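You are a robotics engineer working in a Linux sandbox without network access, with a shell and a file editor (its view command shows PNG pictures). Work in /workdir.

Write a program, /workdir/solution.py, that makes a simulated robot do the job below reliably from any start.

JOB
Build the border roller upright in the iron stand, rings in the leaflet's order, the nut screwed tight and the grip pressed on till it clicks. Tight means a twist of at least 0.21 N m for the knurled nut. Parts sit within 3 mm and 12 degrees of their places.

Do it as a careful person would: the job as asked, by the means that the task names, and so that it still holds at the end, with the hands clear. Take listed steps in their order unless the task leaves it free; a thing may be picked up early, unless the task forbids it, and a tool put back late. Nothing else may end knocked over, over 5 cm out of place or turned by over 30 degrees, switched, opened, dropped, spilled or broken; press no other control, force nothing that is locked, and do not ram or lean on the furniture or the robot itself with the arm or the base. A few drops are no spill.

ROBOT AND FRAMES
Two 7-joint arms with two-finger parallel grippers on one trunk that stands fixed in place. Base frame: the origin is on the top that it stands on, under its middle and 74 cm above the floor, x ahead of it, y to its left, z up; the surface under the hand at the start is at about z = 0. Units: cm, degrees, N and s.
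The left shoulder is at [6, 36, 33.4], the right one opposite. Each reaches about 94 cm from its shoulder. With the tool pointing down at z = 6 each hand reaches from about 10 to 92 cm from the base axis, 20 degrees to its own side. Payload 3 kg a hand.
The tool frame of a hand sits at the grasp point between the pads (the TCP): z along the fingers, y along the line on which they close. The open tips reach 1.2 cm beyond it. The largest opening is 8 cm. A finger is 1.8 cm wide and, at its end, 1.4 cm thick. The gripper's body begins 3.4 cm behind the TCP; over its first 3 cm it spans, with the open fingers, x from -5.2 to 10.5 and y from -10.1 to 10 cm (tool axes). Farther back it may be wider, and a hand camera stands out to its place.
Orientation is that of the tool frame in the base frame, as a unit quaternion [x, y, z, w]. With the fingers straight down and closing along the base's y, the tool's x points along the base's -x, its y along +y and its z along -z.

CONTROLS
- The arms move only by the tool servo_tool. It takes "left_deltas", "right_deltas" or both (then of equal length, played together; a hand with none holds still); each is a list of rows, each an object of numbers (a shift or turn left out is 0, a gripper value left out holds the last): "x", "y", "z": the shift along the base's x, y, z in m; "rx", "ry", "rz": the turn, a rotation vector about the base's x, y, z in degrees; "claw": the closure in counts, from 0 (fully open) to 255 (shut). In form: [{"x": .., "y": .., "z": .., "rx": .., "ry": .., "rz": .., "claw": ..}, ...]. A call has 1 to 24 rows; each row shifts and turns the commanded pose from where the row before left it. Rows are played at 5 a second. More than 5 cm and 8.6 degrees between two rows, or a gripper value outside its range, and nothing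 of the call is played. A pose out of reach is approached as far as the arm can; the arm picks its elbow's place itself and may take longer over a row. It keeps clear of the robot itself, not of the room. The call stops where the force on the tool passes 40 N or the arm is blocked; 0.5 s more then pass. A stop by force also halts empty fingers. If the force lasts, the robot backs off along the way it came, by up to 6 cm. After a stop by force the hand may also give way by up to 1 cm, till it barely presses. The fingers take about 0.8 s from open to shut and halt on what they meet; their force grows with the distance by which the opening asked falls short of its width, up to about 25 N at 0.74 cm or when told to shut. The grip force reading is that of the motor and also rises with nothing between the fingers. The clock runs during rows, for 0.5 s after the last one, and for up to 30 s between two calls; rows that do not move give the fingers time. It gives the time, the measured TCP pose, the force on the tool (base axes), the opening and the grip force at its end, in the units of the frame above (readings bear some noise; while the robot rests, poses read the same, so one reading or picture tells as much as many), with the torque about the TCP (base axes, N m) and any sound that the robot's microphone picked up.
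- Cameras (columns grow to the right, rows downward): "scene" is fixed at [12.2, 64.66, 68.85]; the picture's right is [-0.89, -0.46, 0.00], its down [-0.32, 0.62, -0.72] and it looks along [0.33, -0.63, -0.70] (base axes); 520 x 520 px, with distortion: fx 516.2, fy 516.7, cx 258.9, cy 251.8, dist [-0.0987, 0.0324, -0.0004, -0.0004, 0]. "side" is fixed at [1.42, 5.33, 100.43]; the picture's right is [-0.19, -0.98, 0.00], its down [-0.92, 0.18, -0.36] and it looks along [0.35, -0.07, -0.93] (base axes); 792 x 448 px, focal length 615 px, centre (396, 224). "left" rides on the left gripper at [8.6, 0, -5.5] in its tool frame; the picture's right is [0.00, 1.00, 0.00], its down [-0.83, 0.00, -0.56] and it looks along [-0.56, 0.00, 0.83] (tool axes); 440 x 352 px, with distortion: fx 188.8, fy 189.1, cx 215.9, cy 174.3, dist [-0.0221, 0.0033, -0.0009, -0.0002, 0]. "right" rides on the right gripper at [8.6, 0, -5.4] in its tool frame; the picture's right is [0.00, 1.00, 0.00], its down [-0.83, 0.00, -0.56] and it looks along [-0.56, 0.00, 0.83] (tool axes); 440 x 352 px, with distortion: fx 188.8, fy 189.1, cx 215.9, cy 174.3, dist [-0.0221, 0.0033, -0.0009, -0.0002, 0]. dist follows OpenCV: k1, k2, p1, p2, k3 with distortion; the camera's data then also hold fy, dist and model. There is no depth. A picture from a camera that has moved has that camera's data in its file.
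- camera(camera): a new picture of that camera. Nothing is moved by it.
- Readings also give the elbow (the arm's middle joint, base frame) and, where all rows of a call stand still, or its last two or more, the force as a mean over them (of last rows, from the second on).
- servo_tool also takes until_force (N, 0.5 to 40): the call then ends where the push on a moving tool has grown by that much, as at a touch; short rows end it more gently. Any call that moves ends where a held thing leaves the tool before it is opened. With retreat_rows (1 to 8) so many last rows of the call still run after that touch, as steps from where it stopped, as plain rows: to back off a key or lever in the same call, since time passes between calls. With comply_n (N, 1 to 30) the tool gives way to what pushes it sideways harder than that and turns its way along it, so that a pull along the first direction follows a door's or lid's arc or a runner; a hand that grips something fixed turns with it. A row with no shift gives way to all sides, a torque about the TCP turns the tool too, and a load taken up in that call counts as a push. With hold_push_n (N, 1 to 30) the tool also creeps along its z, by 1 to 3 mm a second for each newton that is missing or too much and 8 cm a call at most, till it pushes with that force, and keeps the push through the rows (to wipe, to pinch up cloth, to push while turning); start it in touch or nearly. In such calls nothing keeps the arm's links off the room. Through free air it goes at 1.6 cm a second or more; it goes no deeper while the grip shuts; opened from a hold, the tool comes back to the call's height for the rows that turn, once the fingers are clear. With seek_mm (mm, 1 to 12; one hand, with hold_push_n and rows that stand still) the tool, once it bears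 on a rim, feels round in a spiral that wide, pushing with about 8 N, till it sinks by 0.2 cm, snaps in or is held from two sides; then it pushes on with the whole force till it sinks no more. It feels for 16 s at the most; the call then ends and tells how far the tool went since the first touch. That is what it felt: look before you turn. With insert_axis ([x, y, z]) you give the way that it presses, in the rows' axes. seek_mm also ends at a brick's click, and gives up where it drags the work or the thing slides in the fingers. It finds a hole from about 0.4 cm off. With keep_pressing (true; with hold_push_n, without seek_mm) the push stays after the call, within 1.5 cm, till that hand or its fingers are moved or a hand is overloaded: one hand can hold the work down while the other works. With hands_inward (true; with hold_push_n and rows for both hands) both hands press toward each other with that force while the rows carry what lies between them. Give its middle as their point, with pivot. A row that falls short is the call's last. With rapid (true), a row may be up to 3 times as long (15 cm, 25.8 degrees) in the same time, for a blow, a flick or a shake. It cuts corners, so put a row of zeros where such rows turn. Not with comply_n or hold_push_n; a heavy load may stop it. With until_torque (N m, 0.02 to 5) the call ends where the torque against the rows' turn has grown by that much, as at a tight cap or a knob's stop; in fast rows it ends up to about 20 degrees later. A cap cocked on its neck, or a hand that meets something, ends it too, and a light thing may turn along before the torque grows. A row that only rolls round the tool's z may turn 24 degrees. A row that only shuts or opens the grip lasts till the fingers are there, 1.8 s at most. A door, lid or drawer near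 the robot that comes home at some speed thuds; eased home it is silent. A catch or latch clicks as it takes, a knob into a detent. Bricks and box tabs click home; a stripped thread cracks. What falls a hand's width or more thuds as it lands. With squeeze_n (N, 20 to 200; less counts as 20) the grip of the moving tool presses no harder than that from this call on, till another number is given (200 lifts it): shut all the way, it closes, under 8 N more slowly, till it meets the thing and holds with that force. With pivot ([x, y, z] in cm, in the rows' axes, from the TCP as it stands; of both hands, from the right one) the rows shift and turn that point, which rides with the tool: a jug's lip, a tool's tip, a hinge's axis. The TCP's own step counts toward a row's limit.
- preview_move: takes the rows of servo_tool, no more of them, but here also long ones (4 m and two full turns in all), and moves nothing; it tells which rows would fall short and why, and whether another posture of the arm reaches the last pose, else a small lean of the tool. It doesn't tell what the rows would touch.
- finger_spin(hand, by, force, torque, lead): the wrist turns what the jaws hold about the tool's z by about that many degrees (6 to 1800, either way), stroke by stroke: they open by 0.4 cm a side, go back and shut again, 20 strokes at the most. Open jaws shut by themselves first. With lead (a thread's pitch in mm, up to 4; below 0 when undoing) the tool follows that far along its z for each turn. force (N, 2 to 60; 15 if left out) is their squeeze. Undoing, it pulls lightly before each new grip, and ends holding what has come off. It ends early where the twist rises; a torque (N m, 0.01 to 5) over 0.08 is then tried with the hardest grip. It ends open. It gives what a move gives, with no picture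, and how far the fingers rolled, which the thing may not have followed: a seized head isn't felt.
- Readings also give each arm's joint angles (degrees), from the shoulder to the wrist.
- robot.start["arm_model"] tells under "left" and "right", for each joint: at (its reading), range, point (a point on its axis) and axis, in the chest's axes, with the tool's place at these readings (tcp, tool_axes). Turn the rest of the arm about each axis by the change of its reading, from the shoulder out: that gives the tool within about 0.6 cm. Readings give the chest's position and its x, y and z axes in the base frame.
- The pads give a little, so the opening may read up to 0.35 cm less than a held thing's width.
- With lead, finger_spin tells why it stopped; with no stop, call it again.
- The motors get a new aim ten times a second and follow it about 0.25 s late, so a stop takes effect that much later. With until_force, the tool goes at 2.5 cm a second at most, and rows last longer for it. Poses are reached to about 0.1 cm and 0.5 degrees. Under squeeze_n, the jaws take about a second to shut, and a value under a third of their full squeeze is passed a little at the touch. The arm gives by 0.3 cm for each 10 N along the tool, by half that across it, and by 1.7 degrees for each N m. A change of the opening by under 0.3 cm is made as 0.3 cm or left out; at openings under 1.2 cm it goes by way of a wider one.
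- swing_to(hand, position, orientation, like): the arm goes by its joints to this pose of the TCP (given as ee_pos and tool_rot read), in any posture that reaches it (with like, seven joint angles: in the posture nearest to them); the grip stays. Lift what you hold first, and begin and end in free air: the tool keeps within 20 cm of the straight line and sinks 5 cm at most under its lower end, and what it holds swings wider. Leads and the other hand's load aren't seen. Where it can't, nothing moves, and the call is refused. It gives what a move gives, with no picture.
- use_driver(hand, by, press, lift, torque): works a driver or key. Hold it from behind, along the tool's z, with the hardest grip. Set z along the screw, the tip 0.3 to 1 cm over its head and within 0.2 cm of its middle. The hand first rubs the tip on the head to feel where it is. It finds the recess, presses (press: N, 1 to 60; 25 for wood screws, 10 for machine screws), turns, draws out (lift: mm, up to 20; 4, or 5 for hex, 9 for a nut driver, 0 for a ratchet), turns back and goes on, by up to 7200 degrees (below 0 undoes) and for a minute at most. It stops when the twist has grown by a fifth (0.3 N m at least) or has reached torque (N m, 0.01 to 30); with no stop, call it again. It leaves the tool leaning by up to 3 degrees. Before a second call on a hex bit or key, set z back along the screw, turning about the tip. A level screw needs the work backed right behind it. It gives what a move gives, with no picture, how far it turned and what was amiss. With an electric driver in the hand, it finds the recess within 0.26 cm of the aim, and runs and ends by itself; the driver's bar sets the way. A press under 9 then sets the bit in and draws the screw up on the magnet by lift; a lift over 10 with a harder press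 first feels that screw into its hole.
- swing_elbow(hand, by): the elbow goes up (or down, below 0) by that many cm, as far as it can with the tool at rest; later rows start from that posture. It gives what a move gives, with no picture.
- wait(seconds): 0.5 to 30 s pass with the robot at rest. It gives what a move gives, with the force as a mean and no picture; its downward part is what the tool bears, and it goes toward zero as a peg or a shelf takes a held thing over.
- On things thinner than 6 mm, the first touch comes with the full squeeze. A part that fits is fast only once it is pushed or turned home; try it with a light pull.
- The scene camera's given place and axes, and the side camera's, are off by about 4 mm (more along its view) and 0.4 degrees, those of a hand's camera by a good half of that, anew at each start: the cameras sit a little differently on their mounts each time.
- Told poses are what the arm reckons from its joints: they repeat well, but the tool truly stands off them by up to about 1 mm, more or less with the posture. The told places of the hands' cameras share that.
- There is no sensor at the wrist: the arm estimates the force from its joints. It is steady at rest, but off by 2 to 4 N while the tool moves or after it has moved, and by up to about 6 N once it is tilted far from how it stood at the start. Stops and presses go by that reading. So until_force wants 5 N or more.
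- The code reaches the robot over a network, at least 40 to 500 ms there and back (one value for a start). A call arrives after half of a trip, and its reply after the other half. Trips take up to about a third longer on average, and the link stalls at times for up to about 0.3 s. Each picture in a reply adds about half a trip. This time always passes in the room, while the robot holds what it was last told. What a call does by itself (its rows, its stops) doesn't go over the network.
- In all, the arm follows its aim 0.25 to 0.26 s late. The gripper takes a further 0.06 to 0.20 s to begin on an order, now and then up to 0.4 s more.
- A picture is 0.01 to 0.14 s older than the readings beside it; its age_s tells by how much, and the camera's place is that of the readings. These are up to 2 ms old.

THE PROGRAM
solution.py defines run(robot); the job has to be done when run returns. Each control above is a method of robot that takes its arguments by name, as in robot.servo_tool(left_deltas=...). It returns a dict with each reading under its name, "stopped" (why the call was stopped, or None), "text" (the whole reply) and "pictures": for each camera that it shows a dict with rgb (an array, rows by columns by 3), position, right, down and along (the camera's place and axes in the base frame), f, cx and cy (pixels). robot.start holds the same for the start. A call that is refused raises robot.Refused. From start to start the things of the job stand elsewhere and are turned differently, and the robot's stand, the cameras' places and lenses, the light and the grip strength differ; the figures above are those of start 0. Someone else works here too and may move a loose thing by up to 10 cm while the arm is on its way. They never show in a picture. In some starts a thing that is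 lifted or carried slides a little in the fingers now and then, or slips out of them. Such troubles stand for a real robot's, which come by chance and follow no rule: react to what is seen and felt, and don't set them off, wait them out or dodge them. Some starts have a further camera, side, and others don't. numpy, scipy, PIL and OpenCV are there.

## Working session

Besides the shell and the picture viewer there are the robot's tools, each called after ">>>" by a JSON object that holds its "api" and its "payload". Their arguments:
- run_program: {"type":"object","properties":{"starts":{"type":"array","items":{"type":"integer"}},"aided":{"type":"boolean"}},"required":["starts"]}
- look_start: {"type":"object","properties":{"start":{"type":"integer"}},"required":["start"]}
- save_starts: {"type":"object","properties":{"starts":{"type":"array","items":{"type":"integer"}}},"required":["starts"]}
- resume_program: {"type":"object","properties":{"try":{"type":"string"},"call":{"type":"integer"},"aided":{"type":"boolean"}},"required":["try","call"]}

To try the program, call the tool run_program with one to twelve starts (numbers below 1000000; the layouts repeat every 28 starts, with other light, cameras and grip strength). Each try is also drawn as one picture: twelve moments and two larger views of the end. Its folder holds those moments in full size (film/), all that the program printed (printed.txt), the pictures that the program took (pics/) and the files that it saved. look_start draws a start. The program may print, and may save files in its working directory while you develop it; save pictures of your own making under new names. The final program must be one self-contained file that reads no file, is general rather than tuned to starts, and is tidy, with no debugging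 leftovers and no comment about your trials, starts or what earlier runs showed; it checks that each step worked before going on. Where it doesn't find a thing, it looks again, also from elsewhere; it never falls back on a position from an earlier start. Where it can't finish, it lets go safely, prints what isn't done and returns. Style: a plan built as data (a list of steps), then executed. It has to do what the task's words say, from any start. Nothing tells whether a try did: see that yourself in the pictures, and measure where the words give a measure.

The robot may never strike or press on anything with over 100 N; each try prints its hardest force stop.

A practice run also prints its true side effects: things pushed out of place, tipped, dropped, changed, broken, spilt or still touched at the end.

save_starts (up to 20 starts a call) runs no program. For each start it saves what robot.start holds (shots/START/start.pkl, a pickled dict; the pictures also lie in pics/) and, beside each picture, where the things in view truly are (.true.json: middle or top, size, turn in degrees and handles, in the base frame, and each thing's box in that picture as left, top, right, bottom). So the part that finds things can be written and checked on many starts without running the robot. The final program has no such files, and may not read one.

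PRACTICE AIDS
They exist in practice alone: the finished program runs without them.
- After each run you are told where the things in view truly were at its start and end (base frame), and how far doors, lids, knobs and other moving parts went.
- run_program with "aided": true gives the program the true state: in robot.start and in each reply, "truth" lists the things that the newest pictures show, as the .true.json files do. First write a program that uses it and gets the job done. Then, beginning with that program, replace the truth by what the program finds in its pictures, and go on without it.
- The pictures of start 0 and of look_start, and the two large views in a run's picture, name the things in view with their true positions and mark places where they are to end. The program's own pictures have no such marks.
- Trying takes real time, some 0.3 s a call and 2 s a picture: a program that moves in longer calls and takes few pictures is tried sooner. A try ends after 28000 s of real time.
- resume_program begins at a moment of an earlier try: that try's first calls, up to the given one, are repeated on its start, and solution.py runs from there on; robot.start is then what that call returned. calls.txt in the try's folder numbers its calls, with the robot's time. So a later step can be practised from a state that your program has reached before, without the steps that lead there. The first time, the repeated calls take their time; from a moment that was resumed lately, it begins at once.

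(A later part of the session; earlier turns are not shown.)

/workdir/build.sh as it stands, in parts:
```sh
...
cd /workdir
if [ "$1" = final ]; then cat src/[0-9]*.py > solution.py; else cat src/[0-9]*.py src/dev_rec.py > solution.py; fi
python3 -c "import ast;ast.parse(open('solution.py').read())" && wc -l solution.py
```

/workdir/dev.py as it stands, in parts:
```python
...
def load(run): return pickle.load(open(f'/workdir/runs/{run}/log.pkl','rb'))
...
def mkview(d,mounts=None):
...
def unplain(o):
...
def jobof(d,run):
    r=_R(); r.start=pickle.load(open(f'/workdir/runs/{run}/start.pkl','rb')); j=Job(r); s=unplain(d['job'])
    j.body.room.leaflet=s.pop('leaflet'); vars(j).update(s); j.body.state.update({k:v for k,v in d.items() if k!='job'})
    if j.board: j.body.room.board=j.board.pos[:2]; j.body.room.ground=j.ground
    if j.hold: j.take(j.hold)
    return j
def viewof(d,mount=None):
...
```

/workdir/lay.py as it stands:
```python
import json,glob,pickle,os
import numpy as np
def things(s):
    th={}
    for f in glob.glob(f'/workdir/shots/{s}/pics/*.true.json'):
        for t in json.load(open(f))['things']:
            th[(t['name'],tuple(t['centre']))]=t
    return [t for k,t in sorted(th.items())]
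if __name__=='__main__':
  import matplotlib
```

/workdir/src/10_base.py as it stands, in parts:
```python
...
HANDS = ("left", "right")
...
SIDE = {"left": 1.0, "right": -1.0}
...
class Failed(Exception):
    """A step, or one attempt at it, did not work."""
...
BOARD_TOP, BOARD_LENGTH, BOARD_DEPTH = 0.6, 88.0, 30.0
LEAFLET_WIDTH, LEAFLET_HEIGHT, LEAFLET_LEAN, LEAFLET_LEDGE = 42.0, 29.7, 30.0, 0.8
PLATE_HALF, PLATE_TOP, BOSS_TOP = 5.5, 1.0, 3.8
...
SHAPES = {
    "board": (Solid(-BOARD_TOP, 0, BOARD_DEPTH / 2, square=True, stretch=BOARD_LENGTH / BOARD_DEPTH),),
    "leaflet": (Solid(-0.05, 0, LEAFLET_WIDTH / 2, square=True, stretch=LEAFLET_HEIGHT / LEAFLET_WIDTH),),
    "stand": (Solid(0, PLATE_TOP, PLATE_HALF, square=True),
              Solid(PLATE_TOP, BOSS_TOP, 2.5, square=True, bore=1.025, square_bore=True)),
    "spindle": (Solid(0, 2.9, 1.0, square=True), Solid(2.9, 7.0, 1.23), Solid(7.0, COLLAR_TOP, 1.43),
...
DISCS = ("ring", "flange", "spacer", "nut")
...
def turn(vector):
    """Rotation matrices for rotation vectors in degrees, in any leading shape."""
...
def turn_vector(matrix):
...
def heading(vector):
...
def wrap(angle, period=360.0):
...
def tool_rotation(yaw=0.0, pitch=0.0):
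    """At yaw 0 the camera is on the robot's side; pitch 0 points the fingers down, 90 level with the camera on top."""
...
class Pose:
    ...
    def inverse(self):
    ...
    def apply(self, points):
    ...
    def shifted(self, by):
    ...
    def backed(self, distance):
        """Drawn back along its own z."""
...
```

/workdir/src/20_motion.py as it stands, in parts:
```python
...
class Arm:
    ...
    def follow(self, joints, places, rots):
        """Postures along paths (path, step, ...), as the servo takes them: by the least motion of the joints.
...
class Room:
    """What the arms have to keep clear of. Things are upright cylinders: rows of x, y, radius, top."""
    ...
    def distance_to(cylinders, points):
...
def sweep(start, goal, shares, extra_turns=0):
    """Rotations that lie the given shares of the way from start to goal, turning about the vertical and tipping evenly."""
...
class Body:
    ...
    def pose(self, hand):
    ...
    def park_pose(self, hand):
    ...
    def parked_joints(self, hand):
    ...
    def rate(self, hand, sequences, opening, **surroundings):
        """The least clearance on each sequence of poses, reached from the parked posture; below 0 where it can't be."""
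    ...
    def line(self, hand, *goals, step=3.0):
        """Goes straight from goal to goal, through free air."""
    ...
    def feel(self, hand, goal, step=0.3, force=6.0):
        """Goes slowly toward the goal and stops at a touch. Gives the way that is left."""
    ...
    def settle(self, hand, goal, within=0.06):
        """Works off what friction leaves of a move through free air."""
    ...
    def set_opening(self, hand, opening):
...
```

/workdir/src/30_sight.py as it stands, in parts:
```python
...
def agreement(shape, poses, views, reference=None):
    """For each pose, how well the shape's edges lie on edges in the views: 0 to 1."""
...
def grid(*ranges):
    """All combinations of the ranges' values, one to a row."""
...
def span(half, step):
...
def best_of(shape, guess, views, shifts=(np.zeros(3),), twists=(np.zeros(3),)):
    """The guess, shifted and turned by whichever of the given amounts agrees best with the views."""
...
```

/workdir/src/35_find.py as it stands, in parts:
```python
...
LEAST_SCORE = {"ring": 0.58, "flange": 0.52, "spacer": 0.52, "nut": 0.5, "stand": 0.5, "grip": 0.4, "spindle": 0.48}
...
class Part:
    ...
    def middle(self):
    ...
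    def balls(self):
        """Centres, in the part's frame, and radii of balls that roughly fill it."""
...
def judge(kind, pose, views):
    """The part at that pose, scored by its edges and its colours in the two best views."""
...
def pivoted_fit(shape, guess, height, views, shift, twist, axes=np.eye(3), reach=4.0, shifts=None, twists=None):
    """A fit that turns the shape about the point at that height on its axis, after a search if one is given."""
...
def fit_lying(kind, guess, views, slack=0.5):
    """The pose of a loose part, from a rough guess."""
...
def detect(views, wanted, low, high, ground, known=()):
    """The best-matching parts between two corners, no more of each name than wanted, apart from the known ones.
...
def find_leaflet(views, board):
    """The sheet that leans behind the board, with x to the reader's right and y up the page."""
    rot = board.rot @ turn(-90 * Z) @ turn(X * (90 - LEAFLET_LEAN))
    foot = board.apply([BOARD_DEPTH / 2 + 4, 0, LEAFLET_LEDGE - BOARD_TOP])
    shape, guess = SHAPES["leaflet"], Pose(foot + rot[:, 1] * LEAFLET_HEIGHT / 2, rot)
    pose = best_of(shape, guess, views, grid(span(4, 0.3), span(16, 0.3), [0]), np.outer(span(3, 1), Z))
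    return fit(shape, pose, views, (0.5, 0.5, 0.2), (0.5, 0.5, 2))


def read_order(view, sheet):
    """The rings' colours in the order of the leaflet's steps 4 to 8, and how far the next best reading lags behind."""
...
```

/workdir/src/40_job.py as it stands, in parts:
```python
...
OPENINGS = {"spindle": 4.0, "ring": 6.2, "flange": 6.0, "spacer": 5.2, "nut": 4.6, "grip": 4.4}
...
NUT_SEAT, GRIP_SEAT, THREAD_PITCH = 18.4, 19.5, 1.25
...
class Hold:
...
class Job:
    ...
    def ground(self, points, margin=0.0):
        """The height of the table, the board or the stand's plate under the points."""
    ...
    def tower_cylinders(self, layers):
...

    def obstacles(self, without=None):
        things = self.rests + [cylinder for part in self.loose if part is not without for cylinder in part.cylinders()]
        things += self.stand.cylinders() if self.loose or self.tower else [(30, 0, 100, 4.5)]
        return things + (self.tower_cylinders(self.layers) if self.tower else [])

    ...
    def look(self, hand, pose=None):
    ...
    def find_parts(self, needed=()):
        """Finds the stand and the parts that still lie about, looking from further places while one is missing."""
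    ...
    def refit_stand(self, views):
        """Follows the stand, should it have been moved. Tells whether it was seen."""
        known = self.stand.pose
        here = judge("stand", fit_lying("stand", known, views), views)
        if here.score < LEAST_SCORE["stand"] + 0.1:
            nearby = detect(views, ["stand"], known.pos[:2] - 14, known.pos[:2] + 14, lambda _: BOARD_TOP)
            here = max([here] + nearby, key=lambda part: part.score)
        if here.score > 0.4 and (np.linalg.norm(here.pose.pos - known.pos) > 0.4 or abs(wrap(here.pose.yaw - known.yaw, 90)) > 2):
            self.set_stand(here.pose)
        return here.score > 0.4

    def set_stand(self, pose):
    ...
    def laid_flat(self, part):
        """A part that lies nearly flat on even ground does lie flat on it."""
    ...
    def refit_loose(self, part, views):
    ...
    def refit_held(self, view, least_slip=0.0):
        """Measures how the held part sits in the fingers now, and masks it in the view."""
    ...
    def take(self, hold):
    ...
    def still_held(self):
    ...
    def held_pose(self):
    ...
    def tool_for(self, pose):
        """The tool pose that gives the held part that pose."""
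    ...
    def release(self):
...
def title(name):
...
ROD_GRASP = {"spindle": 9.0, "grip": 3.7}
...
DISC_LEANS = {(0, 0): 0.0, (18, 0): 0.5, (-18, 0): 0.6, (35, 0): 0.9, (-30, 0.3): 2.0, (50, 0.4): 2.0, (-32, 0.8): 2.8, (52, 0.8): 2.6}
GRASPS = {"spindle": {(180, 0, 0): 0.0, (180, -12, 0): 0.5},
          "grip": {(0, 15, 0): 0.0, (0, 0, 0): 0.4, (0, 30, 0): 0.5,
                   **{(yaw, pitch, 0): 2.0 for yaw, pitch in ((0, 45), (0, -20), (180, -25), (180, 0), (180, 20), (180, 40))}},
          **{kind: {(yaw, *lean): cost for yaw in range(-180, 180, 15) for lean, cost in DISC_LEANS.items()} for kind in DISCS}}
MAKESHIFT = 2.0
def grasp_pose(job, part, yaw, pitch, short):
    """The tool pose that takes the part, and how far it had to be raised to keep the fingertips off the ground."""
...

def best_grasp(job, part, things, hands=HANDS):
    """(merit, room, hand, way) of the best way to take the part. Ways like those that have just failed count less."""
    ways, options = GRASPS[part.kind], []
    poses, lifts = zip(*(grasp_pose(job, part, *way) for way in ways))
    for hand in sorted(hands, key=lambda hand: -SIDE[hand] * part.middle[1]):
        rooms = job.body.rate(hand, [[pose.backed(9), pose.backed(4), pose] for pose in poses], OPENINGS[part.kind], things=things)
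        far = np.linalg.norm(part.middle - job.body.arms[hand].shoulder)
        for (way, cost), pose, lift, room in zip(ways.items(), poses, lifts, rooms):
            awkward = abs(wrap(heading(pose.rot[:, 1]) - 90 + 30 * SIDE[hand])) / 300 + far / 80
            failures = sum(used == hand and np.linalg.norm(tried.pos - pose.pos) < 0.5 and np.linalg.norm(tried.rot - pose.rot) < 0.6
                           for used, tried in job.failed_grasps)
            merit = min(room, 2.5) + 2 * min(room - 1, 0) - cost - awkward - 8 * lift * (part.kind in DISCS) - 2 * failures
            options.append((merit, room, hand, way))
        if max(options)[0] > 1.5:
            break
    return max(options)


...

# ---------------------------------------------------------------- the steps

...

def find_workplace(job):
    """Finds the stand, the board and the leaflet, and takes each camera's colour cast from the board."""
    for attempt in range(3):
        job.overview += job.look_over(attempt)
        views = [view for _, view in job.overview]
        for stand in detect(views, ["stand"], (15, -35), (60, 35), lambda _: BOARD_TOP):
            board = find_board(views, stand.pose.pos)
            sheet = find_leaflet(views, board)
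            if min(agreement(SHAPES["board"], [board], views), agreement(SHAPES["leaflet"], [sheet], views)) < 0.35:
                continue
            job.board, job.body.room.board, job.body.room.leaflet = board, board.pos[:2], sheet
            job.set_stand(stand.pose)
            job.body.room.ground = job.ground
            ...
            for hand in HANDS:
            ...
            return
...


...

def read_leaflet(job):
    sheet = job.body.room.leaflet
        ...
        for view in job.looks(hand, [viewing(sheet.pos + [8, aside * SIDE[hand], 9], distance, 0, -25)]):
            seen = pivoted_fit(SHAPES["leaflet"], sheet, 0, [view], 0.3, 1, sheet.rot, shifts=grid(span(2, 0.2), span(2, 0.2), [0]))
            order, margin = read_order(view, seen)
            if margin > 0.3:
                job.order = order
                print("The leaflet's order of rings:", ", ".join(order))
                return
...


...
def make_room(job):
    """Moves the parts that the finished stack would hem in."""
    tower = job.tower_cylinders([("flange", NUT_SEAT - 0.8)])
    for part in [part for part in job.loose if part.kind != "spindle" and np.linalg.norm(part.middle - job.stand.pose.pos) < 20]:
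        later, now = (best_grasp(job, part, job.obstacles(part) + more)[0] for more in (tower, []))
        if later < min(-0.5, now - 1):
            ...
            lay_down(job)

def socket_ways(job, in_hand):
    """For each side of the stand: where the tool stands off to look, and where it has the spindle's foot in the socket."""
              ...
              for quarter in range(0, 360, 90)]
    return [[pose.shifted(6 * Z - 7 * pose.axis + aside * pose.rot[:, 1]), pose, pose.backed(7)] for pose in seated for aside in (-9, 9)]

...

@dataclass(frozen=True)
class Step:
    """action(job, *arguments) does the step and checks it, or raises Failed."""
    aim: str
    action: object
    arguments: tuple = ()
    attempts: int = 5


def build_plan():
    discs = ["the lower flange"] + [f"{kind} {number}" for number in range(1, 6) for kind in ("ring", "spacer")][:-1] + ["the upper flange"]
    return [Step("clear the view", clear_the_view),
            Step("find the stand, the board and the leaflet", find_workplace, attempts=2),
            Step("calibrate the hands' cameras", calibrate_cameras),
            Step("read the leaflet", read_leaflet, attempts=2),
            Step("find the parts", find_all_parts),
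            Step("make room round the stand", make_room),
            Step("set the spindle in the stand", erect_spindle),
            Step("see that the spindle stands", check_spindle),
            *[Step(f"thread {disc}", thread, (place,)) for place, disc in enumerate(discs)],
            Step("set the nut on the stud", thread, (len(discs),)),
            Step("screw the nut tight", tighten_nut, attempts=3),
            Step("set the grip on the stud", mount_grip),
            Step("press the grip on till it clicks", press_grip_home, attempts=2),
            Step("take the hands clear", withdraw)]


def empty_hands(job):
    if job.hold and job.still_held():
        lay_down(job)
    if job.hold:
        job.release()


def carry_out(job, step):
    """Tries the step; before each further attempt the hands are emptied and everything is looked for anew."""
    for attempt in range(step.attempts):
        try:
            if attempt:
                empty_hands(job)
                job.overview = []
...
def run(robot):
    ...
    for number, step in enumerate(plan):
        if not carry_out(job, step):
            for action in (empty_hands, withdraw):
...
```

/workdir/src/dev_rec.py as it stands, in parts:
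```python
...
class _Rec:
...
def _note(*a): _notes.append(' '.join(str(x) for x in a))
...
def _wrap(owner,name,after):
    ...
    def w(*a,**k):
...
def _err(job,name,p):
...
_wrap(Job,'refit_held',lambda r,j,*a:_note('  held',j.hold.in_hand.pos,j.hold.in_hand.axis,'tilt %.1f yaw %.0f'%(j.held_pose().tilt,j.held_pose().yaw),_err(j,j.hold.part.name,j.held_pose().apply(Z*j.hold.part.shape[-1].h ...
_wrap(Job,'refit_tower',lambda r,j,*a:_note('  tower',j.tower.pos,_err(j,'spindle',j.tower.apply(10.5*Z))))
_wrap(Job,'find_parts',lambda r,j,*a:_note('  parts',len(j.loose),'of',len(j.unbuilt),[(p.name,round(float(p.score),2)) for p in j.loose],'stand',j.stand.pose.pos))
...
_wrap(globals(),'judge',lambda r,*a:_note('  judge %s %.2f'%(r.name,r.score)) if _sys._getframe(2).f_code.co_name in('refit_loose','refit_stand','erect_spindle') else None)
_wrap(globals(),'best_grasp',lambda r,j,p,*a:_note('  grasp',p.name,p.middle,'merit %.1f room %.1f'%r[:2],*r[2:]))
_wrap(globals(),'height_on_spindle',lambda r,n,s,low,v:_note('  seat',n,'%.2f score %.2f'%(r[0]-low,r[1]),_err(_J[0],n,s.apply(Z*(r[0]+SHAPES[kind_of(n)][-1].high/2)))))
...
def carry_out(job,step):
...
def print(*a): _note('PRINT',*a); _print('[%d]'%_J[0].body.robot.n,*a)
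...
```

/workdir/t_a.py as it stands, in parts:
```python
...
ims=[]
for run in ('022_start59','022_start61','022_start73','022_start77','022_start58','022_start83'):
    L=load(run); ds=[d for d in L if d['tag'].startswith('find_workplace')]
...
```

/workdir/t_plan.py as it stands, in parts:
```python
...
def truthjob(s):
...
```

View /workdir/tmp/a.png

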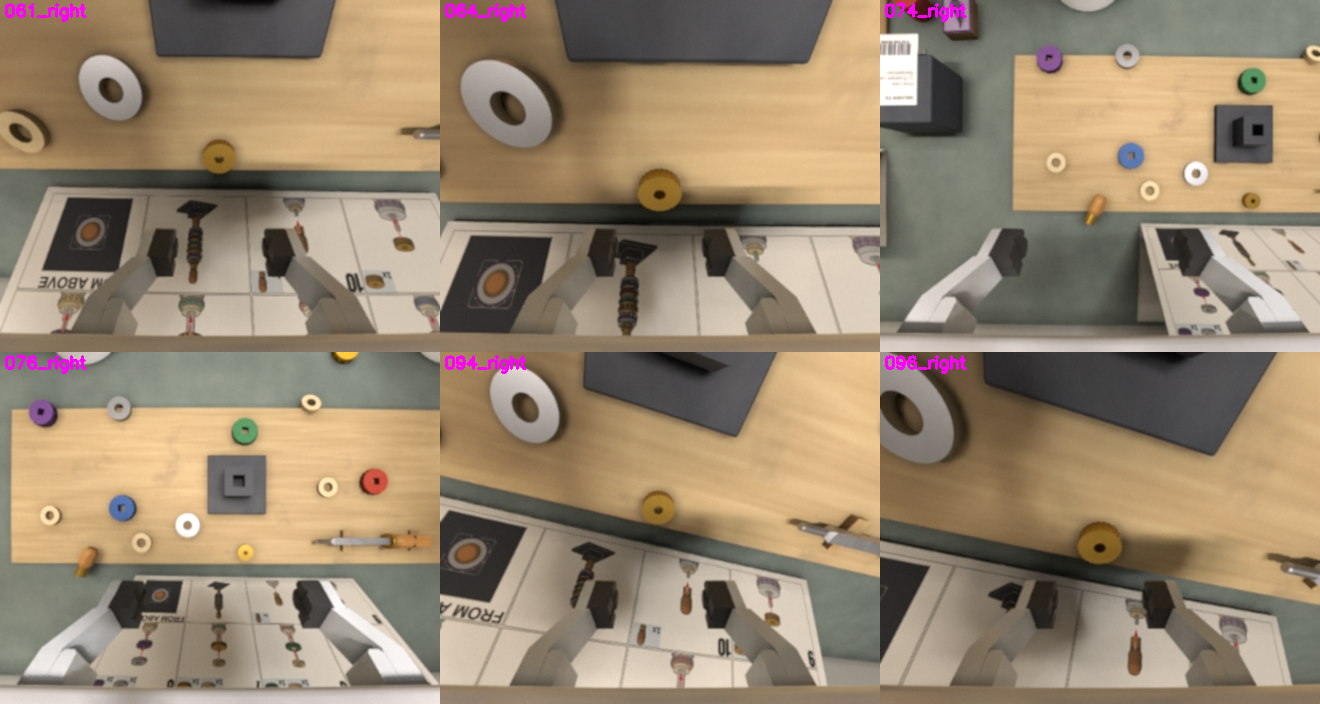

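```bash
cd /workdir && cat t_plan.py; cat > t1.py <<'E'
from dev import *
run='022_start59'; L=load(run)
d=[d for d in L if 'erect' in d['tag']][0]; job=jobof(d,run); job.failed_grasps=[]
part=[p for p in job.loose if p.kind=='nut'][0]
m,room,hand,way=best_grasp(job,part,job.obstacles(part)); print(m,room,hand,way,part.pose.pos)
g=grasp_pose(job,part,*way)[0]; job.loose.remove(part); job.take(Hold(hand,part,g.inverse()@part.pose)); body=job.body
spots = job.board.apply(grid(np.arange(-11, 7, 2.0), span(38, 2), [0]))
things = [(*thing[:3], 9) for thing in job.obstacles()] + [(*job.stand.pose.pos[:2], 11, 9)]
options = []
for yaw in range(0, 360, 45):
    rot = turn(Z * yaw); origin=np.zeros(3); balls = part.balls()
    gaps = (Room.distance_to(things, spots[:, None] + origin + balls[:, :3] @ rot.T) - balls[:, 3]).min(axis=1)
    merit = gaps.clip(None, 6) - np.linalg.norm(spots - g.pos, axis=1) / 25
    options += [Pose(spots[i] + origin, rot) for i in np.argsort(-merit)[:3]]
print([o.pos for o in options[:3]])
print(body.rate(hand,[[job.tool_for(pose).shifted(5 * Z), job.tool_for(pose)] for pose in options],2.9))
E
python3 t1.py
```

```text
from dev import *
from lay import things
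import pickle
NAME={'bar ring':'blue','dot ring':'red','leaf ring':'green','diamond ring':'yellow','cross ring':'purple'}
def truthjob(s):
    r=type('R',(),{})(); r.start=pickle.load(open(f'shots/{s}/start.pkl','rb')); j=Job(r); T=things(s); b=j.body
    def one(n): return [t for t in T if t['name']==n][0]
    bd=one('roller spindle'); j.board=upright([bd['centre'][0]-10.5,bd['centre'][1]-25,.6],0); b.room.board=j.board.pos[:2]; b.room.ground=j.ground
    lf=one('border roller leaflet'); b.room.leaflet=Pose(np.array(lf['centre'])+[-2.2,0,.4],turn(Z*lf['yaw'])@turn(X*60))
    j.set_stand(standpose(one('iron stand')))
    for t in T:
        k=kind(t['name'])
        if k and k!='stand': j.loose.append(Part(k,NAME.get(t['name'],k),truepose(t) if k!='spindle' else resting('spindle',t['centre'],-90),1))
    for h in HANDS:
        p=b.park_pose(h); b.state.update({h+'_ee_pos':p.pos,h+'_tool_rot':Rotation.from_matrix(p.rot).as_quat(),h+'_joint angles':b.parked_joints(h)})
    return j
if __name__=='__main__':
  for s in eval(sys.argv[1]):
    j=truthjob(s); b=j.body; t0=time.time()
    around={"things":[t for t in j.obstacles() if t[3]<BOSS_TOP],"load":np.zeros((0,4))}
    rooms={h:round(float(b.rate(h,socket_ways(j,Pose(-9*X,turn(90*Y))),4.,**around).max()),1) for h in HANDS}
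    sp=[p for p in j.loose if p.kind=='spindle'][0]
    print(s,len(j.loose),j.stand.pose.pos[:2],'socket',rooms,'pick',{h:round(float(best_grasp(j,sp,j.obstacles(sp),[h])[1]),1) for h in HANDS})
    j.loose.remove(sp); tower=j.tower_cylinders([("flange",NUT_SEAT-.8)])
    for p in j.loose:
        g=best_grasp(j,p,j.obstacles(p)+tower)
        if g[0]<-.3 or GRASPS[p.kind][g[3]]>=2:
            n=best_grasp(j,p,j.obstacles(p)); print('    ',p.name,p.middle,'later %.1f room %.1f'%g[:2],*g[2:],*(['| now %.1f room %.1f'%n[:2],*n[2:]] if n!=g else []))
1.529632226726111 2.407217003259672 right (0, 0, 0) [50.87 -7.52  0.6 ]
[array([ 32.63, -24.02,   0.6 ]), array([ 32.58, -32.02,   0.6 ]), array([ 32.57, -34.02,   0.6 ])]
[-9. -9. -9. -9. -9. -9. -9. -9. -9. -9. -9. -9. -9. -9. -9. -9. -9. -9. -9. -9. -9. -9. -9. -9.]
```

```bash
cd /workdir && cat >> t1.py <<'E'
print(part.pose.rot, job.hold.in_hand.pos, job.hold.in_hand.rot)
for o in options[::3]: t=job.tool_for(o); print(t.pos,t.axis,t.yaw, body.rate(hand,[[t.shifted(5*Z)]],2.9), body.rate(hand,[[t.shifted(5*Z),t.shifted(2.5*Z),t]],2.9))
E
python3 t1.py
```

```text
1.529632226726111 2.407217003259672 right (0, 0, 0) [50.87 -7.52  0.6 ]
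[array([ 32.63, -24.02,   0.6 ]), array([ 32.58, -32.02,   0.6 ]), array([ 32.57, -34.02,   0.6 ])]
[-9. -9. -9. -9. -9. -9. -9. -9. -9. -9. -9. -9. -9. -9. -9. -9. -9. -9. -9. -9. -9. -9. -9. -9.]
[[ 1. -0. -0.]
 [ 0.  1. -0.]
 [ 0. -0.  1.]] [0.   0.   1.35] [[-1.  0.  0.]
 [ 0.  1. -0.]
 [-0.  0. -1.]]
[ 32.63 -24.02   1.95] [-0.  0. -1.] 179.93075956546673 [-9.] [-9.]
[ 32.63 -24.02   1.95] [-0. -0. -1.] -135.06924043453327 [-9.] [-9.]
[ 32.63 -24.02   1.95] [-0. -0. -1.] -90.06924043453328 [-9.] [-9.]
[ 32.63 -24.02   1.95] [ 0. -0. -1.] -45.06924043453329 [-9.] [-9.]
[ 32.63 -24.02   1.95] [ 0. -0. -1.] -0.06924043453328182 [-9.] [-9.]
[ 32.63 -24.02   1.95] [ 0.  0. -1.] 44.93075956546672 [-9.] [-9.]
[ 32.63 -24.02   1.95] [ 0.  0. -1.] 89.93075956546672 [-9.] [-9.]
[ 32.63 -24.02   1.95] [-0.  0. -1.] 134.93075956546673 [-9.] [-9.]
```

```bash
cd /workdir && cat >> t1.py <<'E'
print(np.linalg.det(part.pose.rot)-1, np.linalg.det(t.rot)-1)
t=job.tool_for(options[0]).shifted(5*Z); arm=body.arms[hand]; origin=body.park_pose(hand); lead=np.linspace(0,1,19)[1:]
print(body.rate(hand,[[Pose(t.pos,tool_rotation())]],2.9),body.rate(hand,[[Pose(t.pos+[1,0,0],tool_rotation())]],2.9))
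places=origin.pos+lead[:,None]**[1,1,2]*(t.pos-origin.pos); rots=sweep(origin.rot,t.rot,lead)
P,M=arm.follow(body.parked_joints(hand),places[None],rots[None]); print(np.c_[P[0],M[0]]); print(arm.limits.T)
E
python3 t1.py | tail -24
```

```text
[ 32.63 -24.02   1.95] [ 0.  0. -1.] 89.93075956546672 [-9.] [-9.]
[ 32.63 -24.02   1.95] [-0.  0. -1.] 134.93075956546673 [-9.] [-9.]
6.661338147750939e-16 4.440892098500626e-16
[-9.] [-9.]
[[-15.63 -37.57   0.88 149.78   0.57  67.8  -15.15   0.  ]
 [-14.95 -38.92   1.88 151.05   1.27  67.86 -13.96   0.  ]
 [-14.22 -40.15   2.92 152.49   2.03  67.65 -12.75   0.  ]
 [-13.43 -41.27   3.99 154.09   2.85  67.15 -11.52   0.  ]
 [-12.57 -42.24   5.12 155.83   3.75  66.35 -10.26   0.  ]
 [-11.63 -43.03   6.31 157.72   4.73  65.22  -8.97   0.  ]
 [-10.59 -43.61   7.56 159.73   5.81  63.75  -7.65   0.  ]
 [ -9.45 -43.89   8.91 161.84   6.99  61.89  -6.28   0.  ]
 [ -8.2  -43.81  10.35 164.01   8.29  59.6   -4.87   0.  ]
 [ -6.83 -43.24  11.9  166.21   9.72  56.8   -3.42   0.  ]
 [ -5.34 -42.05  13.57 168.38  11.29  53.41  -1.91   0.  ]
 [ -3.75 -40.04  15.38 170.43  13.    49.33  -0.37   0.  ]
 [ -2.12 -37.02  17.33 171.5   14.84  44.45   1.22   0.94]
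 [ -0.54 -32.88  19.45 171.5   16.78  38.76   2.81   2.84]
 [  0.78 -27.35  21.8  171.5   18.69  32.14   4.41   4.21]
 [  1.48 -20.13  24.44 171.5   20.11  24.44   6.19   4.79]
 [  0.57 -11.09  27.71 171.5   19.52  15.68   9.02   4.41]
 [ -5.49  -0.47  31.73 171.5    5.67   5.99  20.6    3.53]]
[[-164.  -99. -164.    6. -164.  -33. -209.]
 [ 164.   99.  164.  174.  164.  179.  119.]]
```

```bash
cd /workdir && python3 - <<'E'
s=open('src/40_job.py').read()
def rep(a,b):
    global s
    assert s.count(a)==1,(s.count(a),a)
    s=s.replace(a,b)
a=s.index('def best_grasp('); b=s.index('# ---------------------------------------------------------------- the steps')
s=s[:a]+'''@dataclass(frozen=True)
class Grasp:
    merit: float
    room: float
    makeshift: bool
    hand: str
    way: tuple


def best_grasp(job, part, things, hands=HANDS):
    """The best way to take the part for work with one of those hands. Ways like those that have just failed count less."""
    ways, options = GRASPS[part.kind], []
    poses, lifts = zip(*(grasp_pose(job, part, *way) for way in ways))
    for hand in sorted(HANDS, key=lambda hand: (hand not in hands, -SIDE[hand] * part.middle[1])):
        rooms = job.body.rate(hand, [[pose.backed(9), pose.backed(4), pose] for pose in poses], OPENINGS[part.kind], things=things)
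        far = np.linalg.norm(part.middle - job.body.arms[hand].shoulder)
        for way, pose, lift, room in zip(ways, poses, lifts, rooms):
            cost = ways[way] + MAKESHIFT * (hand not in hands)
            awkward = abs(wrap(heading(pose.rot[:, 1]) - 90 + 30 * SIDE[hand])) / 300 + far / 80
            failures = sum(used == hand and np.linalg.norm(tried.pos - pose.pos) < 0.5 and np.linalg.norm(tried.rot - pose.rot) < 0.6
                           for used, tried in job.failed_grasps)
            merit = min(room, 2.5) + 2 * min(room - 1, 0) - cost - awkward - 8 * lift * (part.kind in DISCS) - 2 * failures
            options.append(Grasp(merit, room, cost >= MAKESHIFT, hand, way))
        if max(option.merit for option in options) > 1.5:
            break
    return max(options, key=lambda option: option.merit)


def pick_up(job, part, hands=HANDS):
    """Takes the part and lifts it. Tells whether it is held well enough to work with."""
    body, grasp = job.body, best_grasp(job, part, job.obstacles(part), hands)
    if grasp.room < -0.5:
        raise Failed(f"there is no room to take the {title(part.name)}")
    job.hand = hand = grasp.hand

    def aim():
        return grasp_pose(job, part, *grasp.way)[0]

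    job.failed_grasps.append((hand, aim()))
    body.set_opening(hand, OPENINGS[part.kind])
    views = [job.look(hand, aim().backed(9))]
    job.refit_loose(part, views)
    body.line(hand, aim().backed(4))
    job.refit_loose(part, views + [job.look(hand)])
    body.settle(hand, aim().backed(4), 0.1)
    if body.feel(hand, aim(), 0.4, 7.0) > 0.35:
        body.line(hand, aim().backed(6))
        raise Failed(f"something is in the way of the fingers at the {title(part.name)}")
    in_hand = body.pose(hand).inverse() @ part.pose
    body.set_opening(hand, 0.0)
    job.take(Hold(hand, part, in_hand.shifted(-Y * in_hand.apply(Z * ROD_GRASP.get(part.kind, 0.5))[1])))
    if not job.still_held():
        job.release()
        body.line(hand, aim().backed(6))
        raise Failed(f"the fingers missed the {title(part.name)}")
    job.loose.remove(part)
    job.failed_grasps.pop()
    body.line(hand, aim().shifted(1.5 * Z), aim().backed(6).shifted(1.5 * Z), step=1.5)
    return not grasp.makeshift


def fetch(job, name, hands=HANDS):
    """Takes up a part of that name, the easiest to get at; from a tight place, by way of a free spot."""
    if name not in [part.name for part in job.loose]:
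        job.find_parts([name])
    parts = [part for part in job.loose if part.name == name]
    if not parts:
        raise Failed(f"the {title(name)} is nowhere to be seen")
    part = max(parts, key=lambda part: best_grasp(job, part, job.obstacles(part)).merit) if parts[1:] else parts[0]
    for _ in range(3):
        if pick_up(job, part, hands):
            return
        lay_down(job, hands)
    raise Failed(f"the {title(name)} can't be taken in a useful way")


def free_places(job, part):
    """Poses, spread over the board, in which the part would lie clear of the rest and of the stand; each with its gap."""
    spots = job.board.apply(grid(np.arange(-11, 8, 2.0), span(38, 2), [0]))
    things = [(*thing[:3], 9) for thing in job.obstacles()] + [(*job.stand.pose.pos[:2], 11, 9)]
    balls, places = part.balls(), []
    for yaw in range(0, 360, 45):
        rot = turn(Z * yaw) @ (np.eye(3) if part.kind in DISCS else part.pose.rot)
        origins = spots if part.kind in DISCS else spots + 1.3 * Z - rot[:, 2] * ROD_GRASP[part.kind]
        centres = origins[:, None] + balls[:, :3] @ rot.T
        gaps = np.where(job.ground(centres, -2) > 0, Room.distance_to(things, centres) - balls[:, 3], 0).min(axis=1)
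        while gaps.max() > 1.5:
            best = gaps.argmax()
            places.append((Pose(origins[best], rot), gaps[best]))
            gaps[np.linalg.norm(spots - spots[best], axis=1) < 7] = 0
    return places


def lay_down(job, hands=HANDS):
    """Sets the held part on a free spot of the board, where one of those hands can take it again with ease."""
    body, hand, part = job.body, job.hold.hand, job.hold.part
    places, here = free_places(job, part), body.pose(hand)
    tools = [job.tool_for(pose) for pose, _ in places]
    rooms = body.rate(hand, [[tool.backed(6), tool.shifted(5 * Z), tool] for tool in tools], OPENINGS[part.kind])
    merits = [min(room, 3) + min(gap, 5) / 2 - np.linalg.norm(tool.pos - here.pos) / 25 - np.linalg.norm(turn_vector(tool.rot @ here.rot.T)) / 150
              for room, (_, gap), tool in zip(rooms, places, tools)]
    ranked = [places[i][0] for i in np.argsort(merits)[::-1] if rooms[i] > 0.3]
    if not ranked:
        raise Failed(f"there is no free spot for the {title(part.name)}")
    later = job.obstacles() + job.full_tower() * (part.kind != "spindle")
    grasps = ((pose, best_grasp(job, replace(part, pose=pose), later, hands)) for pose in ranked[:30])
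    goal = next((pose for pose, grasp in grasps if grasp.merit > 0.3 and not grasp.makeshift), ranked[0])
    job.refit_held(job.look(hand, job.tool_for(goal).shifted(5 * Z)))
    body.feel(hand, job.tool_for(goal).shifted(-0.1 * Z))
    part.pose = job.held_pose()
    job.release()
    job.loose.append(job.laid_flat(part))
    body.line(hand, body.pose(hand).backed(6))


'''+s[b:]
rep('''GRASPS = {"spindle": {(180, 0, 0): 0.0, (180, -12, 0): 0.5},''','''GRASPS = {"spindle": {(180, 0, 0): 0.0, (180, -12, 0): 0.5, (180, 25, 0): 2.0, (0, 0, 0): 2.0, (0, 25, 0): 2.0},''')
rep('''    def obstacles(self, without=None):''','''    def full_tower(self):
        return self.tower_cylinders([("flange", NUT_SEAT - 0.8)])

    def obstacles(self, without=None):''')
rep('''    tower = job.tower_cylinders([("flange", NUT_SEAT - 0.8)])
''','')
rep('''(best_grasp(job, part, job.obstacles(part) + more)[0] for more in (tower, []))''','''(best_grasp(job, part, job.obstacles(part) + more).merit for more in (job.full_tower(), []))''')
# stand check
rep('''        known = self.stand.pose
        here = judge("stand", fit_lying("stand", known, views), views)
        if here.score < LEAST_SCORE["stand"] + 0.1:
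            nearby = detect(views, ["stand"], known.pos[:2] - 14, known.pos[:2] + 14, lambda _: BOARD_TOP)
            here = max([here] + nearby, key=lambda part: part.score)
        if here.score > 0.4 and (np.linalg.norm(here.pose.pos - known.pos) > 0.4 or abs(wrap(here.pose.yaw - known.yaw, 90)) > 2):
            self.set_stand(here.pose)
        return here.score > 0.4
''','''        def match(pose):
            return max((agreement(SHAPES["stand"], [pose], [view])[0] for view in views), default=0.0)

        known = self.stand.pose
        pose = fit_lying("stand", known, views)
        if match(pose) < 0.58:
            nearby = detect(views, ["stand"], known.pos[:2] - 14, known.pos[:2] + 14, lambda _: BOARD_TOP)
            pose = max([pose] + [part.pose for part in nearby], key=match)
        if match(pose) > 0.45 and (np.linalg.norm(pose.pos - known.pos) > 0.4 or abs(wrap(pose.yaw - known.yaw, 90)) > 2):
            self.set_stand(pose)
        return match(pose) > 0.45
''')
rep('''    return [[pose.shifted(6 * Z - 7 * pose.axis + aside * pose.rot[:, 1]), pose, pose.backed(7)] for pose in seated for aside in (-9, 9)]''',
'''    return [[pose @ Pose(np.array([6.0, aside, -8.0]), turn(-28 * Y)), pose, pose.backed(7)] for pose in seated for aside in (-9, 9)]''')
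rep('''            seen = pivoted_fit(SHAPES["leaflet"], sheet, 0, [view], 0.3, 1, sheet.rot, shifts=grid(span(2, 0.2), span(2, 0.2), [0]))
            order, margin = read_order(view, seen)
            if margin > 0.3:
                job.order = order
''','''            seen = best_of(SHAPES["leaflet"], sheet, [view], grid(span(3.6, 0.2), span(5, 0.2), [0]))
            seen = pivoted_fit(SHAPES["leaflet"], seen, 0, [view], 0.3, 1, sheet.rot, shifts=grid(span(1, 0.2), span(1, 0.2), [0]))
            order, margin = read_order(view, seen)
            if margin > 0.3:
                job.order, job.body.room.leaflet = order, seen
''')
rep('''    """action(job, *arguments) does the step and checks it, or raises Failed."""''','''    """action(job, *arguments) does the step and checks it, or raises Failed. The job goes on without a step that only helps."""''')
rep('''    attempts: int = 5
''','''    attempts: int = 5
    only_helps: bool = False
''')
rep('''Step("make room round the stand", make_room),''','''Step("make room round the stand", make_room, only_helps=True),''')
rep('''            if attempt:
                empty_hands(job)''','''            if attempt or job.hold:
                empty_hands(job)''')
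rep('''        if not carry_out(job, step):''','''        if not carry_out(job, step) and not step.only_helps:''')
open('src/40_job.py','w').write(s)
s=open('src/35_find.py').read()
rep('''    foot = board.apply([BOARD_DEPTH / 2 + 4, 0, LEAFLET_LEDGE - BOARD_TOP])''','''    foot = board.apply([BOARD_DEPTH / 2 + 3.6, 0, LEAFLET_LEDGE - BOARD_TOP])''')
rep('''grid(span(4, 0.3), span(16, 0.3), [0]), np.outer(span(3, 1), Z))''','''grid(span(2.1, 0.3), span(16, 0.3), [0]), np.outer(span(3, 1), Z))''')
open('src/35_find.py','w').write(s)
s=open('src/dev_rec.py').read()
rep("""'merit %.1f room %.1f'%r[:2],*r[2:]))""","""'merit %.1f room %.1f'%(r.merit,r.room),r.hand,r.way,'MAKESHIFT'*r.makeshift))""")
rep("""_wrap(Job,'refit_tower',""","""_wrap(Job,'refit_stand',lambda r,j,v:_note('  stand',r,j.stand.pose.pos,'%.1f'%j.stand.pose.yaw,['%.2f'%agreement(SHAPES['stand'],[j.stand.pose],[w])[0] for w in v],_err(j,'stand',j.stand.pose.apply(1.9*Z))))
_wrap(Job,'refit_tower',""")
open('src/dev_rec.py','w').write(s)
s=open('t_plan.py').read()
rep("best_grasp(j,sp,j.obstacles(sp),[h])[1]","best_grasp(j,sp,j.obstacles(sp),[h]).merit")
rep("""        if g[0]<-.3 or GRASPS[p.kind][g[3]]>=2:
            n=best_grasp(j,p,j.obstacles(p)); print('    ',p.name,p.middle,'later %.1f room %.1f'%g[:2],*g[2:],*(['| now %.1f room %.1f'%n[:2],*n[2:]] if n!=g else []))""",
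"""        if g.merit<-.3 or g.makeshift:
            n=best_grasp(j,p,j.obstacles(p)); f=lambda g:'%.1f room %.1f %s %s'%(g.merit,g.room,g.hand,g.way); print('    ',p.name,p.middle,'later',f(g),'| now '+f(n) if n!=g else '')""")
open('t_plan.py','w').write(s)
E
cat > t1.py <<'E'
from dev import *
import os
for run in sorted(os.listdir('runs')):
    if not os.path.exists(f'runs/{run}/start.pkl') or run<'021': continue
    try: L=load(run)
    except Exception as e: continue
    ds=[d for d in L if 'read_leaflet' in d.get('tag','')]
    if not ds or not ds[0].get('job'): continue
    s=unplain(ds[0]['job']); b=s['board']
    V=[mkview(d) for d in L if 'find_workplace' in d['tag']]
    sheet=find_leaflet(V,b); view=viewof(ds[0]); t0=time.time()
    out=[]
    for sh in (sheet,s['leaflet']):
        seen = best_of(SHAPES["leaflet"], sh, [view], grid(span(3.6, 0.2), span(5, 0.2), [0]))
        seen = pivoted_fit(SHAPES["leaflet"], seen, 0, [view], 0.3, 1, sh.rot, shifts=grid(span(1, 0.2), span(1, 0.2), [0]))
        o,m=read_order(view,seen); out+=[seen.pos,''.join(c[0] for c in o),'%.2f'%m]
    print(run,sheet.pos,*out,'%.1f'%(time.time()-t0))
E
python3 t1.py; python3 t_plan.py "range(28)"
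```

```text
021_start0 [62.1  -2.14 13.72] [62.25 -1.91 13.83] brgyp 1.02 [62.25 -1.91 13.83] brgyp 1.03 0.6
022_start58 [57.05 -6.84 13.55] [57.56 -6.51 13.54] brgyp 0.98 [57.56 -6.51 13.54] brgyp 0.98 0.5
022_start59 [62.75 -5.   13.29] [64.09 -4.03 13.24] yprgb -0.11 [64.09 -4.03 13.24] yprgb -0.17 0.6
022_start61 [62.28  0.87 13.61] [62.92  1.1  13.61] brgyp 0.94 [62.92  1.1  13.61] brgyp 0.94 0.5
022_start65 [ 61.79 -15.33  13.8 ] [ 62.02 -15.18  13.81] brgyp 0.87 [ 62.02 -15.18  13.81] brgyp 0.86 0.6
022_start69 [61.96 -1.53 13.82] [61.84 -1.62 13.65] brgyp 1.02 [61.84 -1.62 13.65] brgyp 1.03 0.6
022_start73 [57.57 -2.09 13.39] [58.22 -3.09 13.53] brgyp 0.81 [58.22 -3.09 13.53] brgyp 0.80 0.6
022_start76 [62.49 -5.36 13.19] [62.67 -5.17 13.86] brgyp 1.00 [62.67 -5.17 13.86] brgyp 0.99 0.5
022_start77 [ 62.1  -12.03  13.77] [ 62.05 -11.85  13.76] brgyp 1.00 [ 62.05 -11.85  13.77] brgyp 1.00 0.5
022_start78 [62.33 -8.67 13.17] [63.87 -7.71 13.16] rpgyb -0.59 [63.86 -7.71 13.17] rpgyb -0.90 0.5
022_start80 [57.02 -5.43 13.02] [59.14 -8.21 13.03] bygrp -0.25 [59.14 -8.21 13.02] bygrp -0.34 0.5
022_start81 [ 62.21 -10.82  13.48] [ 62.32 -10.99  13.78] brgyp 0.93 [ 62.32 -10.99  13.78] brgyp 0.93 0.6
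022_start83 [61.83  2.95 14.03] [62.15  2.97 13.85] brgyp 0.93 [62.15  2.97 13.85] brgyp 0.93 0.5
025_start90 [62.39 -8.46 13.07] [62.78 -9.44 13.63] brgyp 0.93 [62.18 -8.58 13.82] brgyp 0.98 0.7
025_start96 [61.87 -2.75 13.39] [62.49 -2.65 13.58] brgyp 0.90 [62.83 -3.38 13.51] brgyp 0.90 0.7
0 14 [37. -2.] socket {'left': -8.0, 'right': 2.9} pick {'left': -0.4, 'right': 1.3}
     blue [46.9 -6.4  1.2] later -1.6 room 0.7 right (30, 35, 0) | now 1.7 room 3.4 right (15, 0, 0)
1 14 [ 37. -12.] socket {'left': -9.0, 'right': 3.8} pick {'left': -0.5, 'right': 1.3}
2 14 [ 31.6 -10. ] socket {'left': -9.0, 'right': 1.0} pick {'left': -0.3, 'right': 1.4}
     purple [ 20.1 -44.4   1.2] later -1.2 room 1.2 right (30, 50, 0.4) | now -0.6 room 1.6 left (30, 35, 0)
     spacer [ 8.1 24.2  0.4] later -2.3 room 1.0 left (-75, 52, 0.8) 
     spacer [ 17.2 -28.9   1. ] later -1.3 room 1.2 right (15, 50, 0.4) | now -1.2 room 1.2 right (30, 50, 0.4)
3 14 [37.4 -6.2] socket {'left': -9.0, 'right': 2.8} pick {'left': -0.4, 'right': 1.4}
     nut [50.6 -7.5  1.1] later -2.6 room 0.3 right (0, 18, 0) | now 1.2 room 2.1 right (0, 0, 0)
4 14 [37. -2.] socket {'left': -8.0, 'right': 3.3} pick {'left': -2.4, 'right': -0.7}
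5 14 [37. -2.] socket {'left': -8.0, 'right': 3.4} pick {'left': -0.6, 'right': 0.9}
     grip [ 36.2 -41.9   1.9] later -2.0 room 1.2 left (0, -20, 0) 
6 14 [37. -2.] socket {'left': -8.0, 'right': 3.2} pick {'left': -0.4, 'right': 1.3}
     grip [ 38.4 -28.9   1.9] later -3.5 room -0.0 left (0, 15, 0) 
     spacer [20.6 30.2  0.7] later -0.4 room 2.1 left (-15, 50, 0.4) 
7 14 [37. -2.] socket {'left': -8.0, 'right': 3.3} pick {'left': -0.4, 'right': 1.3}
     spacer [21.  30.8  0.8] later -0.5 room 2.5 right (0, 50, 0.4) 
     spacer [46.6  0.6  1. ] later -1.1 room 0.9 left (-30, 35, 0) | now 1.7 room 2.7 left (-30, 0, 0)
8 14 [ 40.3 -14.1] socket {'left': -9.0, 'right': 3.4} pick {'left': -0.4, 'right': 1.4}
9 14 [40.4 -9.9] socket {'left': -9.0, 'right': 3.2} pick {'left': -0.4, 'right': 1.4}
     spacer [ 23.5 -41.    1. ] later -1.0 room 0.9 left (30, 18, 0) 
10 14 [ 45.1 -10.9] socket {'left': -9.0, 'right': 1.0} pick {'left': -0.4, 'right': 1.4}
11 14 [46.6  4.2] socket {'left': 3.0, 'right': -9.0} pick {'left': -0.4, 'right': 1.3}
     grip [ 32.6 -25.5   1.9] later -3.7 room -0.3 right (0, 15, 0) 
12 14 [37.  3.] socket {'left': 3.2, 'right': -8.0} pick {'left': -0.4, 'right': 1.3}
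     blue [49.4  7.5  1.2] later -1.4 room 0.7 left (0, 18, 0) | now 1.6 room 2.5 left (0, 0, 0)
     spacer [13.6 25.6  0.4] later -1.3 room 1.2 left (-60, 50, 0.4) | now -1.3 room 1.2 left (-45, 50, 0.4)
13 14 [37. -2.] socket {'left': -8.0, 'right': 3.3} pick {'left': -0.4, 'right': 1.3}
     grip [ 53.4 -31.    1.5] later -0.3 room 1.1 right (0, 0, 0) 
14 14 [32.  3.] socket {'left': 3.8, 'right': -8.0} pick {'left': -0.5, 'right': 0.7}
     grip [ 22.1 -35.5   1.9] later -1.3 room 1.9 left (180, 40, 0) 
15 14 [37. -2.] socket {'left': -8.0, 'right': 3.0} pick {'left': -0.4, 'right': 1.3}
     spacer [49.8  1.6  1. ] later -1.4 room 0.7 left (0, 18, 0) | now 1.6 room 2.5 left (0, 0, 0)
16 14 [36.8  4.7] socket {'left': 2.8, 'right': -8.0} pick {'left': -0.3, 'right': 1.3}
     spacer [ 21.7 -31.8   0.9] later -0.9 room 2.6 left (-150, -30, 0.3) 
17 14 [31.7 -3.6] socket {'left': -8.0, 'right': 3.5} pick {'left': -0.3, 'right': 1.3}
     grip [ 33.5 -38.7   1.9] later -0.0 room 3.2 right (180, 20, 0) 
18 14 [37.2 -2.6] socket {'left': -8.0, 'right': 3.3} pick {'left': -0.4, 'right': 1.3}
     spacer [50.2  0.9  1. ] later -1.1 room 0.8 left (0, 18, 0) | now 1.6 room 2.5 left (-15, 0, 0)
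19 14 [37. -2.] socket {'left': -8.0, 'right': 3.3} pick {'left': -0.4, 'right': 1.3}
     spacer [46.4 -1.5  1. ] later -0.6 room 1.1 right (30, 35, 0) | now 1.3 room 2.2 right (15, 0, 0)
20 14 [37.7 -2.9] socket {'left': -8.0, 'right': 3.3} pick {'left': -0.4, 'right': 1.3}
     nut [49.9 -3.3  1.1] later -0.4 room 1.0 right (0, 18, 0) | now 1.6 room 2.5 right (15, 0, 0)
     grip [ 28.9 -38.7   1.9] later -0.1 room 2.4 right (180, 40, 0) 
21 14 [ 42.7 -14.9] socket {'left': -9.0, 'right': 1.4} pick {'left': -0.4, 'right': 1.4}
22 14 [ 36.9 -11.3] socket {'left': -9.0, 'right': 3.2} pick {'left': -0.6, 'right': 0.1}
     purple [ 20.5 -46.6   1.1] later -0.1 room 2.5 right (0, 50, 0.4) 
     spacer [ 48.1 -12.7   1. ] later -2.2 room 0.4 right (-15, 18, 0) | now 1.8 room 3.4 right (30, 0, 0)
23 14 [42.4  6.7] socket {'left': 2.0, 'right': -9.0} pick {'left': -0.3, 'right': 1.3}
24 14 [39.  -6.2] socket {'left': -9.0, 'right': 3.2} pick {'left': -0.3, 'right': 1.4}
     purple [ 20.6 -44.9   1.2] later -1.2 room 1.2 right (30, 50, 0.4) 
     red [8.9 6.  0.6] later -1.4 room 1.2 left (0, 50, 0.4) 
     flange [ 22.4 -35.5   1. ] later -0.8 room 1.4 left (45, 35, 0) 
     spacer [16.9 25.7  1. ] later -0.9 room 2.8 right (150, -30, 0.3) 
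25 14 [ 37. -12.] socket {'left': -9.0, 'right': 3.2} pick {'left': -0.4, 'right': 1.4}
     grip [ 35.2 -49.5   1.9] later -0.7 room 2.0 right (180, 20, 0) 
     spacer [ 20.7 -32.5   0.7] later -1.2 room 1.9 right (0, 52, 0.8) 
26 14 [36.9  0.1] socket {'left': -8.0, 'right': -8.0} pick {'left': -0.4, 'right': 1.3}
27 14 [45.3  4.4] socket {'left': 2.8, 'right': -9.0} pick {'left': -0.4, 'right': 1.3}
     grip [ 55.2 -21.    1.3] later -2.0 room 0.6 right (0, 30, 0) 
     spacer [12.3 26.   0.4] later -2.3 room 1.0 left (-60, 52, 0.8) 
```

```bash
cd /workdir && cat > t1.py <<'E'
from t_plan import *
for s in (26,2,10,21,23):
    j=truthjob(s); b=j.body
    around={"things":[t for t in j.obstacles() if t[3]<BOSS_TOP],"load":np.zeros((0,4))}
    W=socket_ways(j,Pose(-9*X,turn(90*Y)))
    for h in HANDS:
        print(s,h,'all',b.rate(h,W,4.,**around),'\n     look',b.rate(h,[w[:1] for w in W],4.,**around),'seat',b.rate(h,[w[1:2] for w in W[::2]],4.,**around),'back',b.rate(h,[w[1:] for w in W[::2]],4.,**around))
    print([round(heading(w[1].axis)) for w in W[::2]])
E
python3 t1.py
```

```text
26 left all [-8. -9. -9. -9. -9. -9. -9. -9.] 
     look [-8.   10.9   4.07 -3.25  3.4  10.75  0.84  1.16] seat [ 2.23 -4.32  0.99  2.6 ] back [ 2.23 -9.    0.99  2.6 ]
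26 right all [-9. -9. -9. -8. -9. -9. -8. -9.] 
     look [-9.    7.34  4.07 -3.25  3.4  12.96 -8.    0.92] seat [ 2.23 -4.32  1.    2.11] back [ 2.23 -8.   -9.   -0.05]
[62, 152, -118, -28]
2 left all [-9. -9. -9. -9. -9. -9. -9. -9.] 
     look [ 5.74 -2.66 -8.   -8.   -9.   -3.22  3.97  9.6 ] seat [-4.33 -5.03 -4.55  1.  ] back [-6.23 -9.   -9.    1.  ]
2 right all [-9.   -9.   -9.   -9.   -9.   -8.    1.    0.98] 
     look [ 1.53 -2.66 -9.   -9.    3.72 -3.21  3.97 14.2 ] seat [-4.33  2.28 -4.54  1.01] back [-6.24 -9.   -8.    1.01]
[-25, 65, 155, -115]
10 left all [-9. -9. -9. -9. -9. -9. -9. -9.] 
     look [-0.46 -9.   -9.   -9.   -0.85 12.41  9.88  7.03] seat [-9.   -9.    0.99  2.9 ] back [-9.   -9.    0.99  2.19]
10 right all [-9.   -9.   -8.   -8.   -0.85  0.99 -9.   -9.  ] 
     look [ 1.3   2.27 -5.37 -6.47 -0.85 12.41  9.89  0.12] seat [ 2.8  -8.    1.    2.91] back [ 2.8  -8.    1.    2.19]
[82, 172, -98, -8]
21 left all [-9. -9. -9. -9. -9. -9. -9. -9.] 
     look [-9.   -9.   -9.   -4.93  2.17 12.81 -6.04 -8.  ] seat [-9.   -9.    1.48  3.43] back [-9.   -9.    1.37  2.54]
21 right all [-9.   -9.   -8.   -8.    1.37  1.37 -9.   -9.  ] 
     look [ 0.8   2.96 -4.39 -4.94  2.17 12.81  6.93 -9.  ] seat [ 2.92 -8.    1.48  3.43] back [ 2.65 -8.    1.37  3.43]
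[88, 178, -92, -2]
23 left all [ 2.04 -1.11 -9.   -9.   -9.   -9.   -9.   -9.  ] 
     look [12.83 -1.11 -7.44 -8.   -1.9   3.06  0.42  5.29] seat [ 2.04 -8.    1.    3.49] back [ 2.04 -9.    1.    0.75]
23 right all [-9. -9. -9. -9. -9. -9. -9. -9.] 
     look [ 9.77 -1.11 -7.43 -9.   -9.    7.54  1.55  5.29] seat [ 2.04 -8.   -9.    3.49] back [ 2.04 -9.   -9.    0.75]
[88, 178, -92, -2]
```

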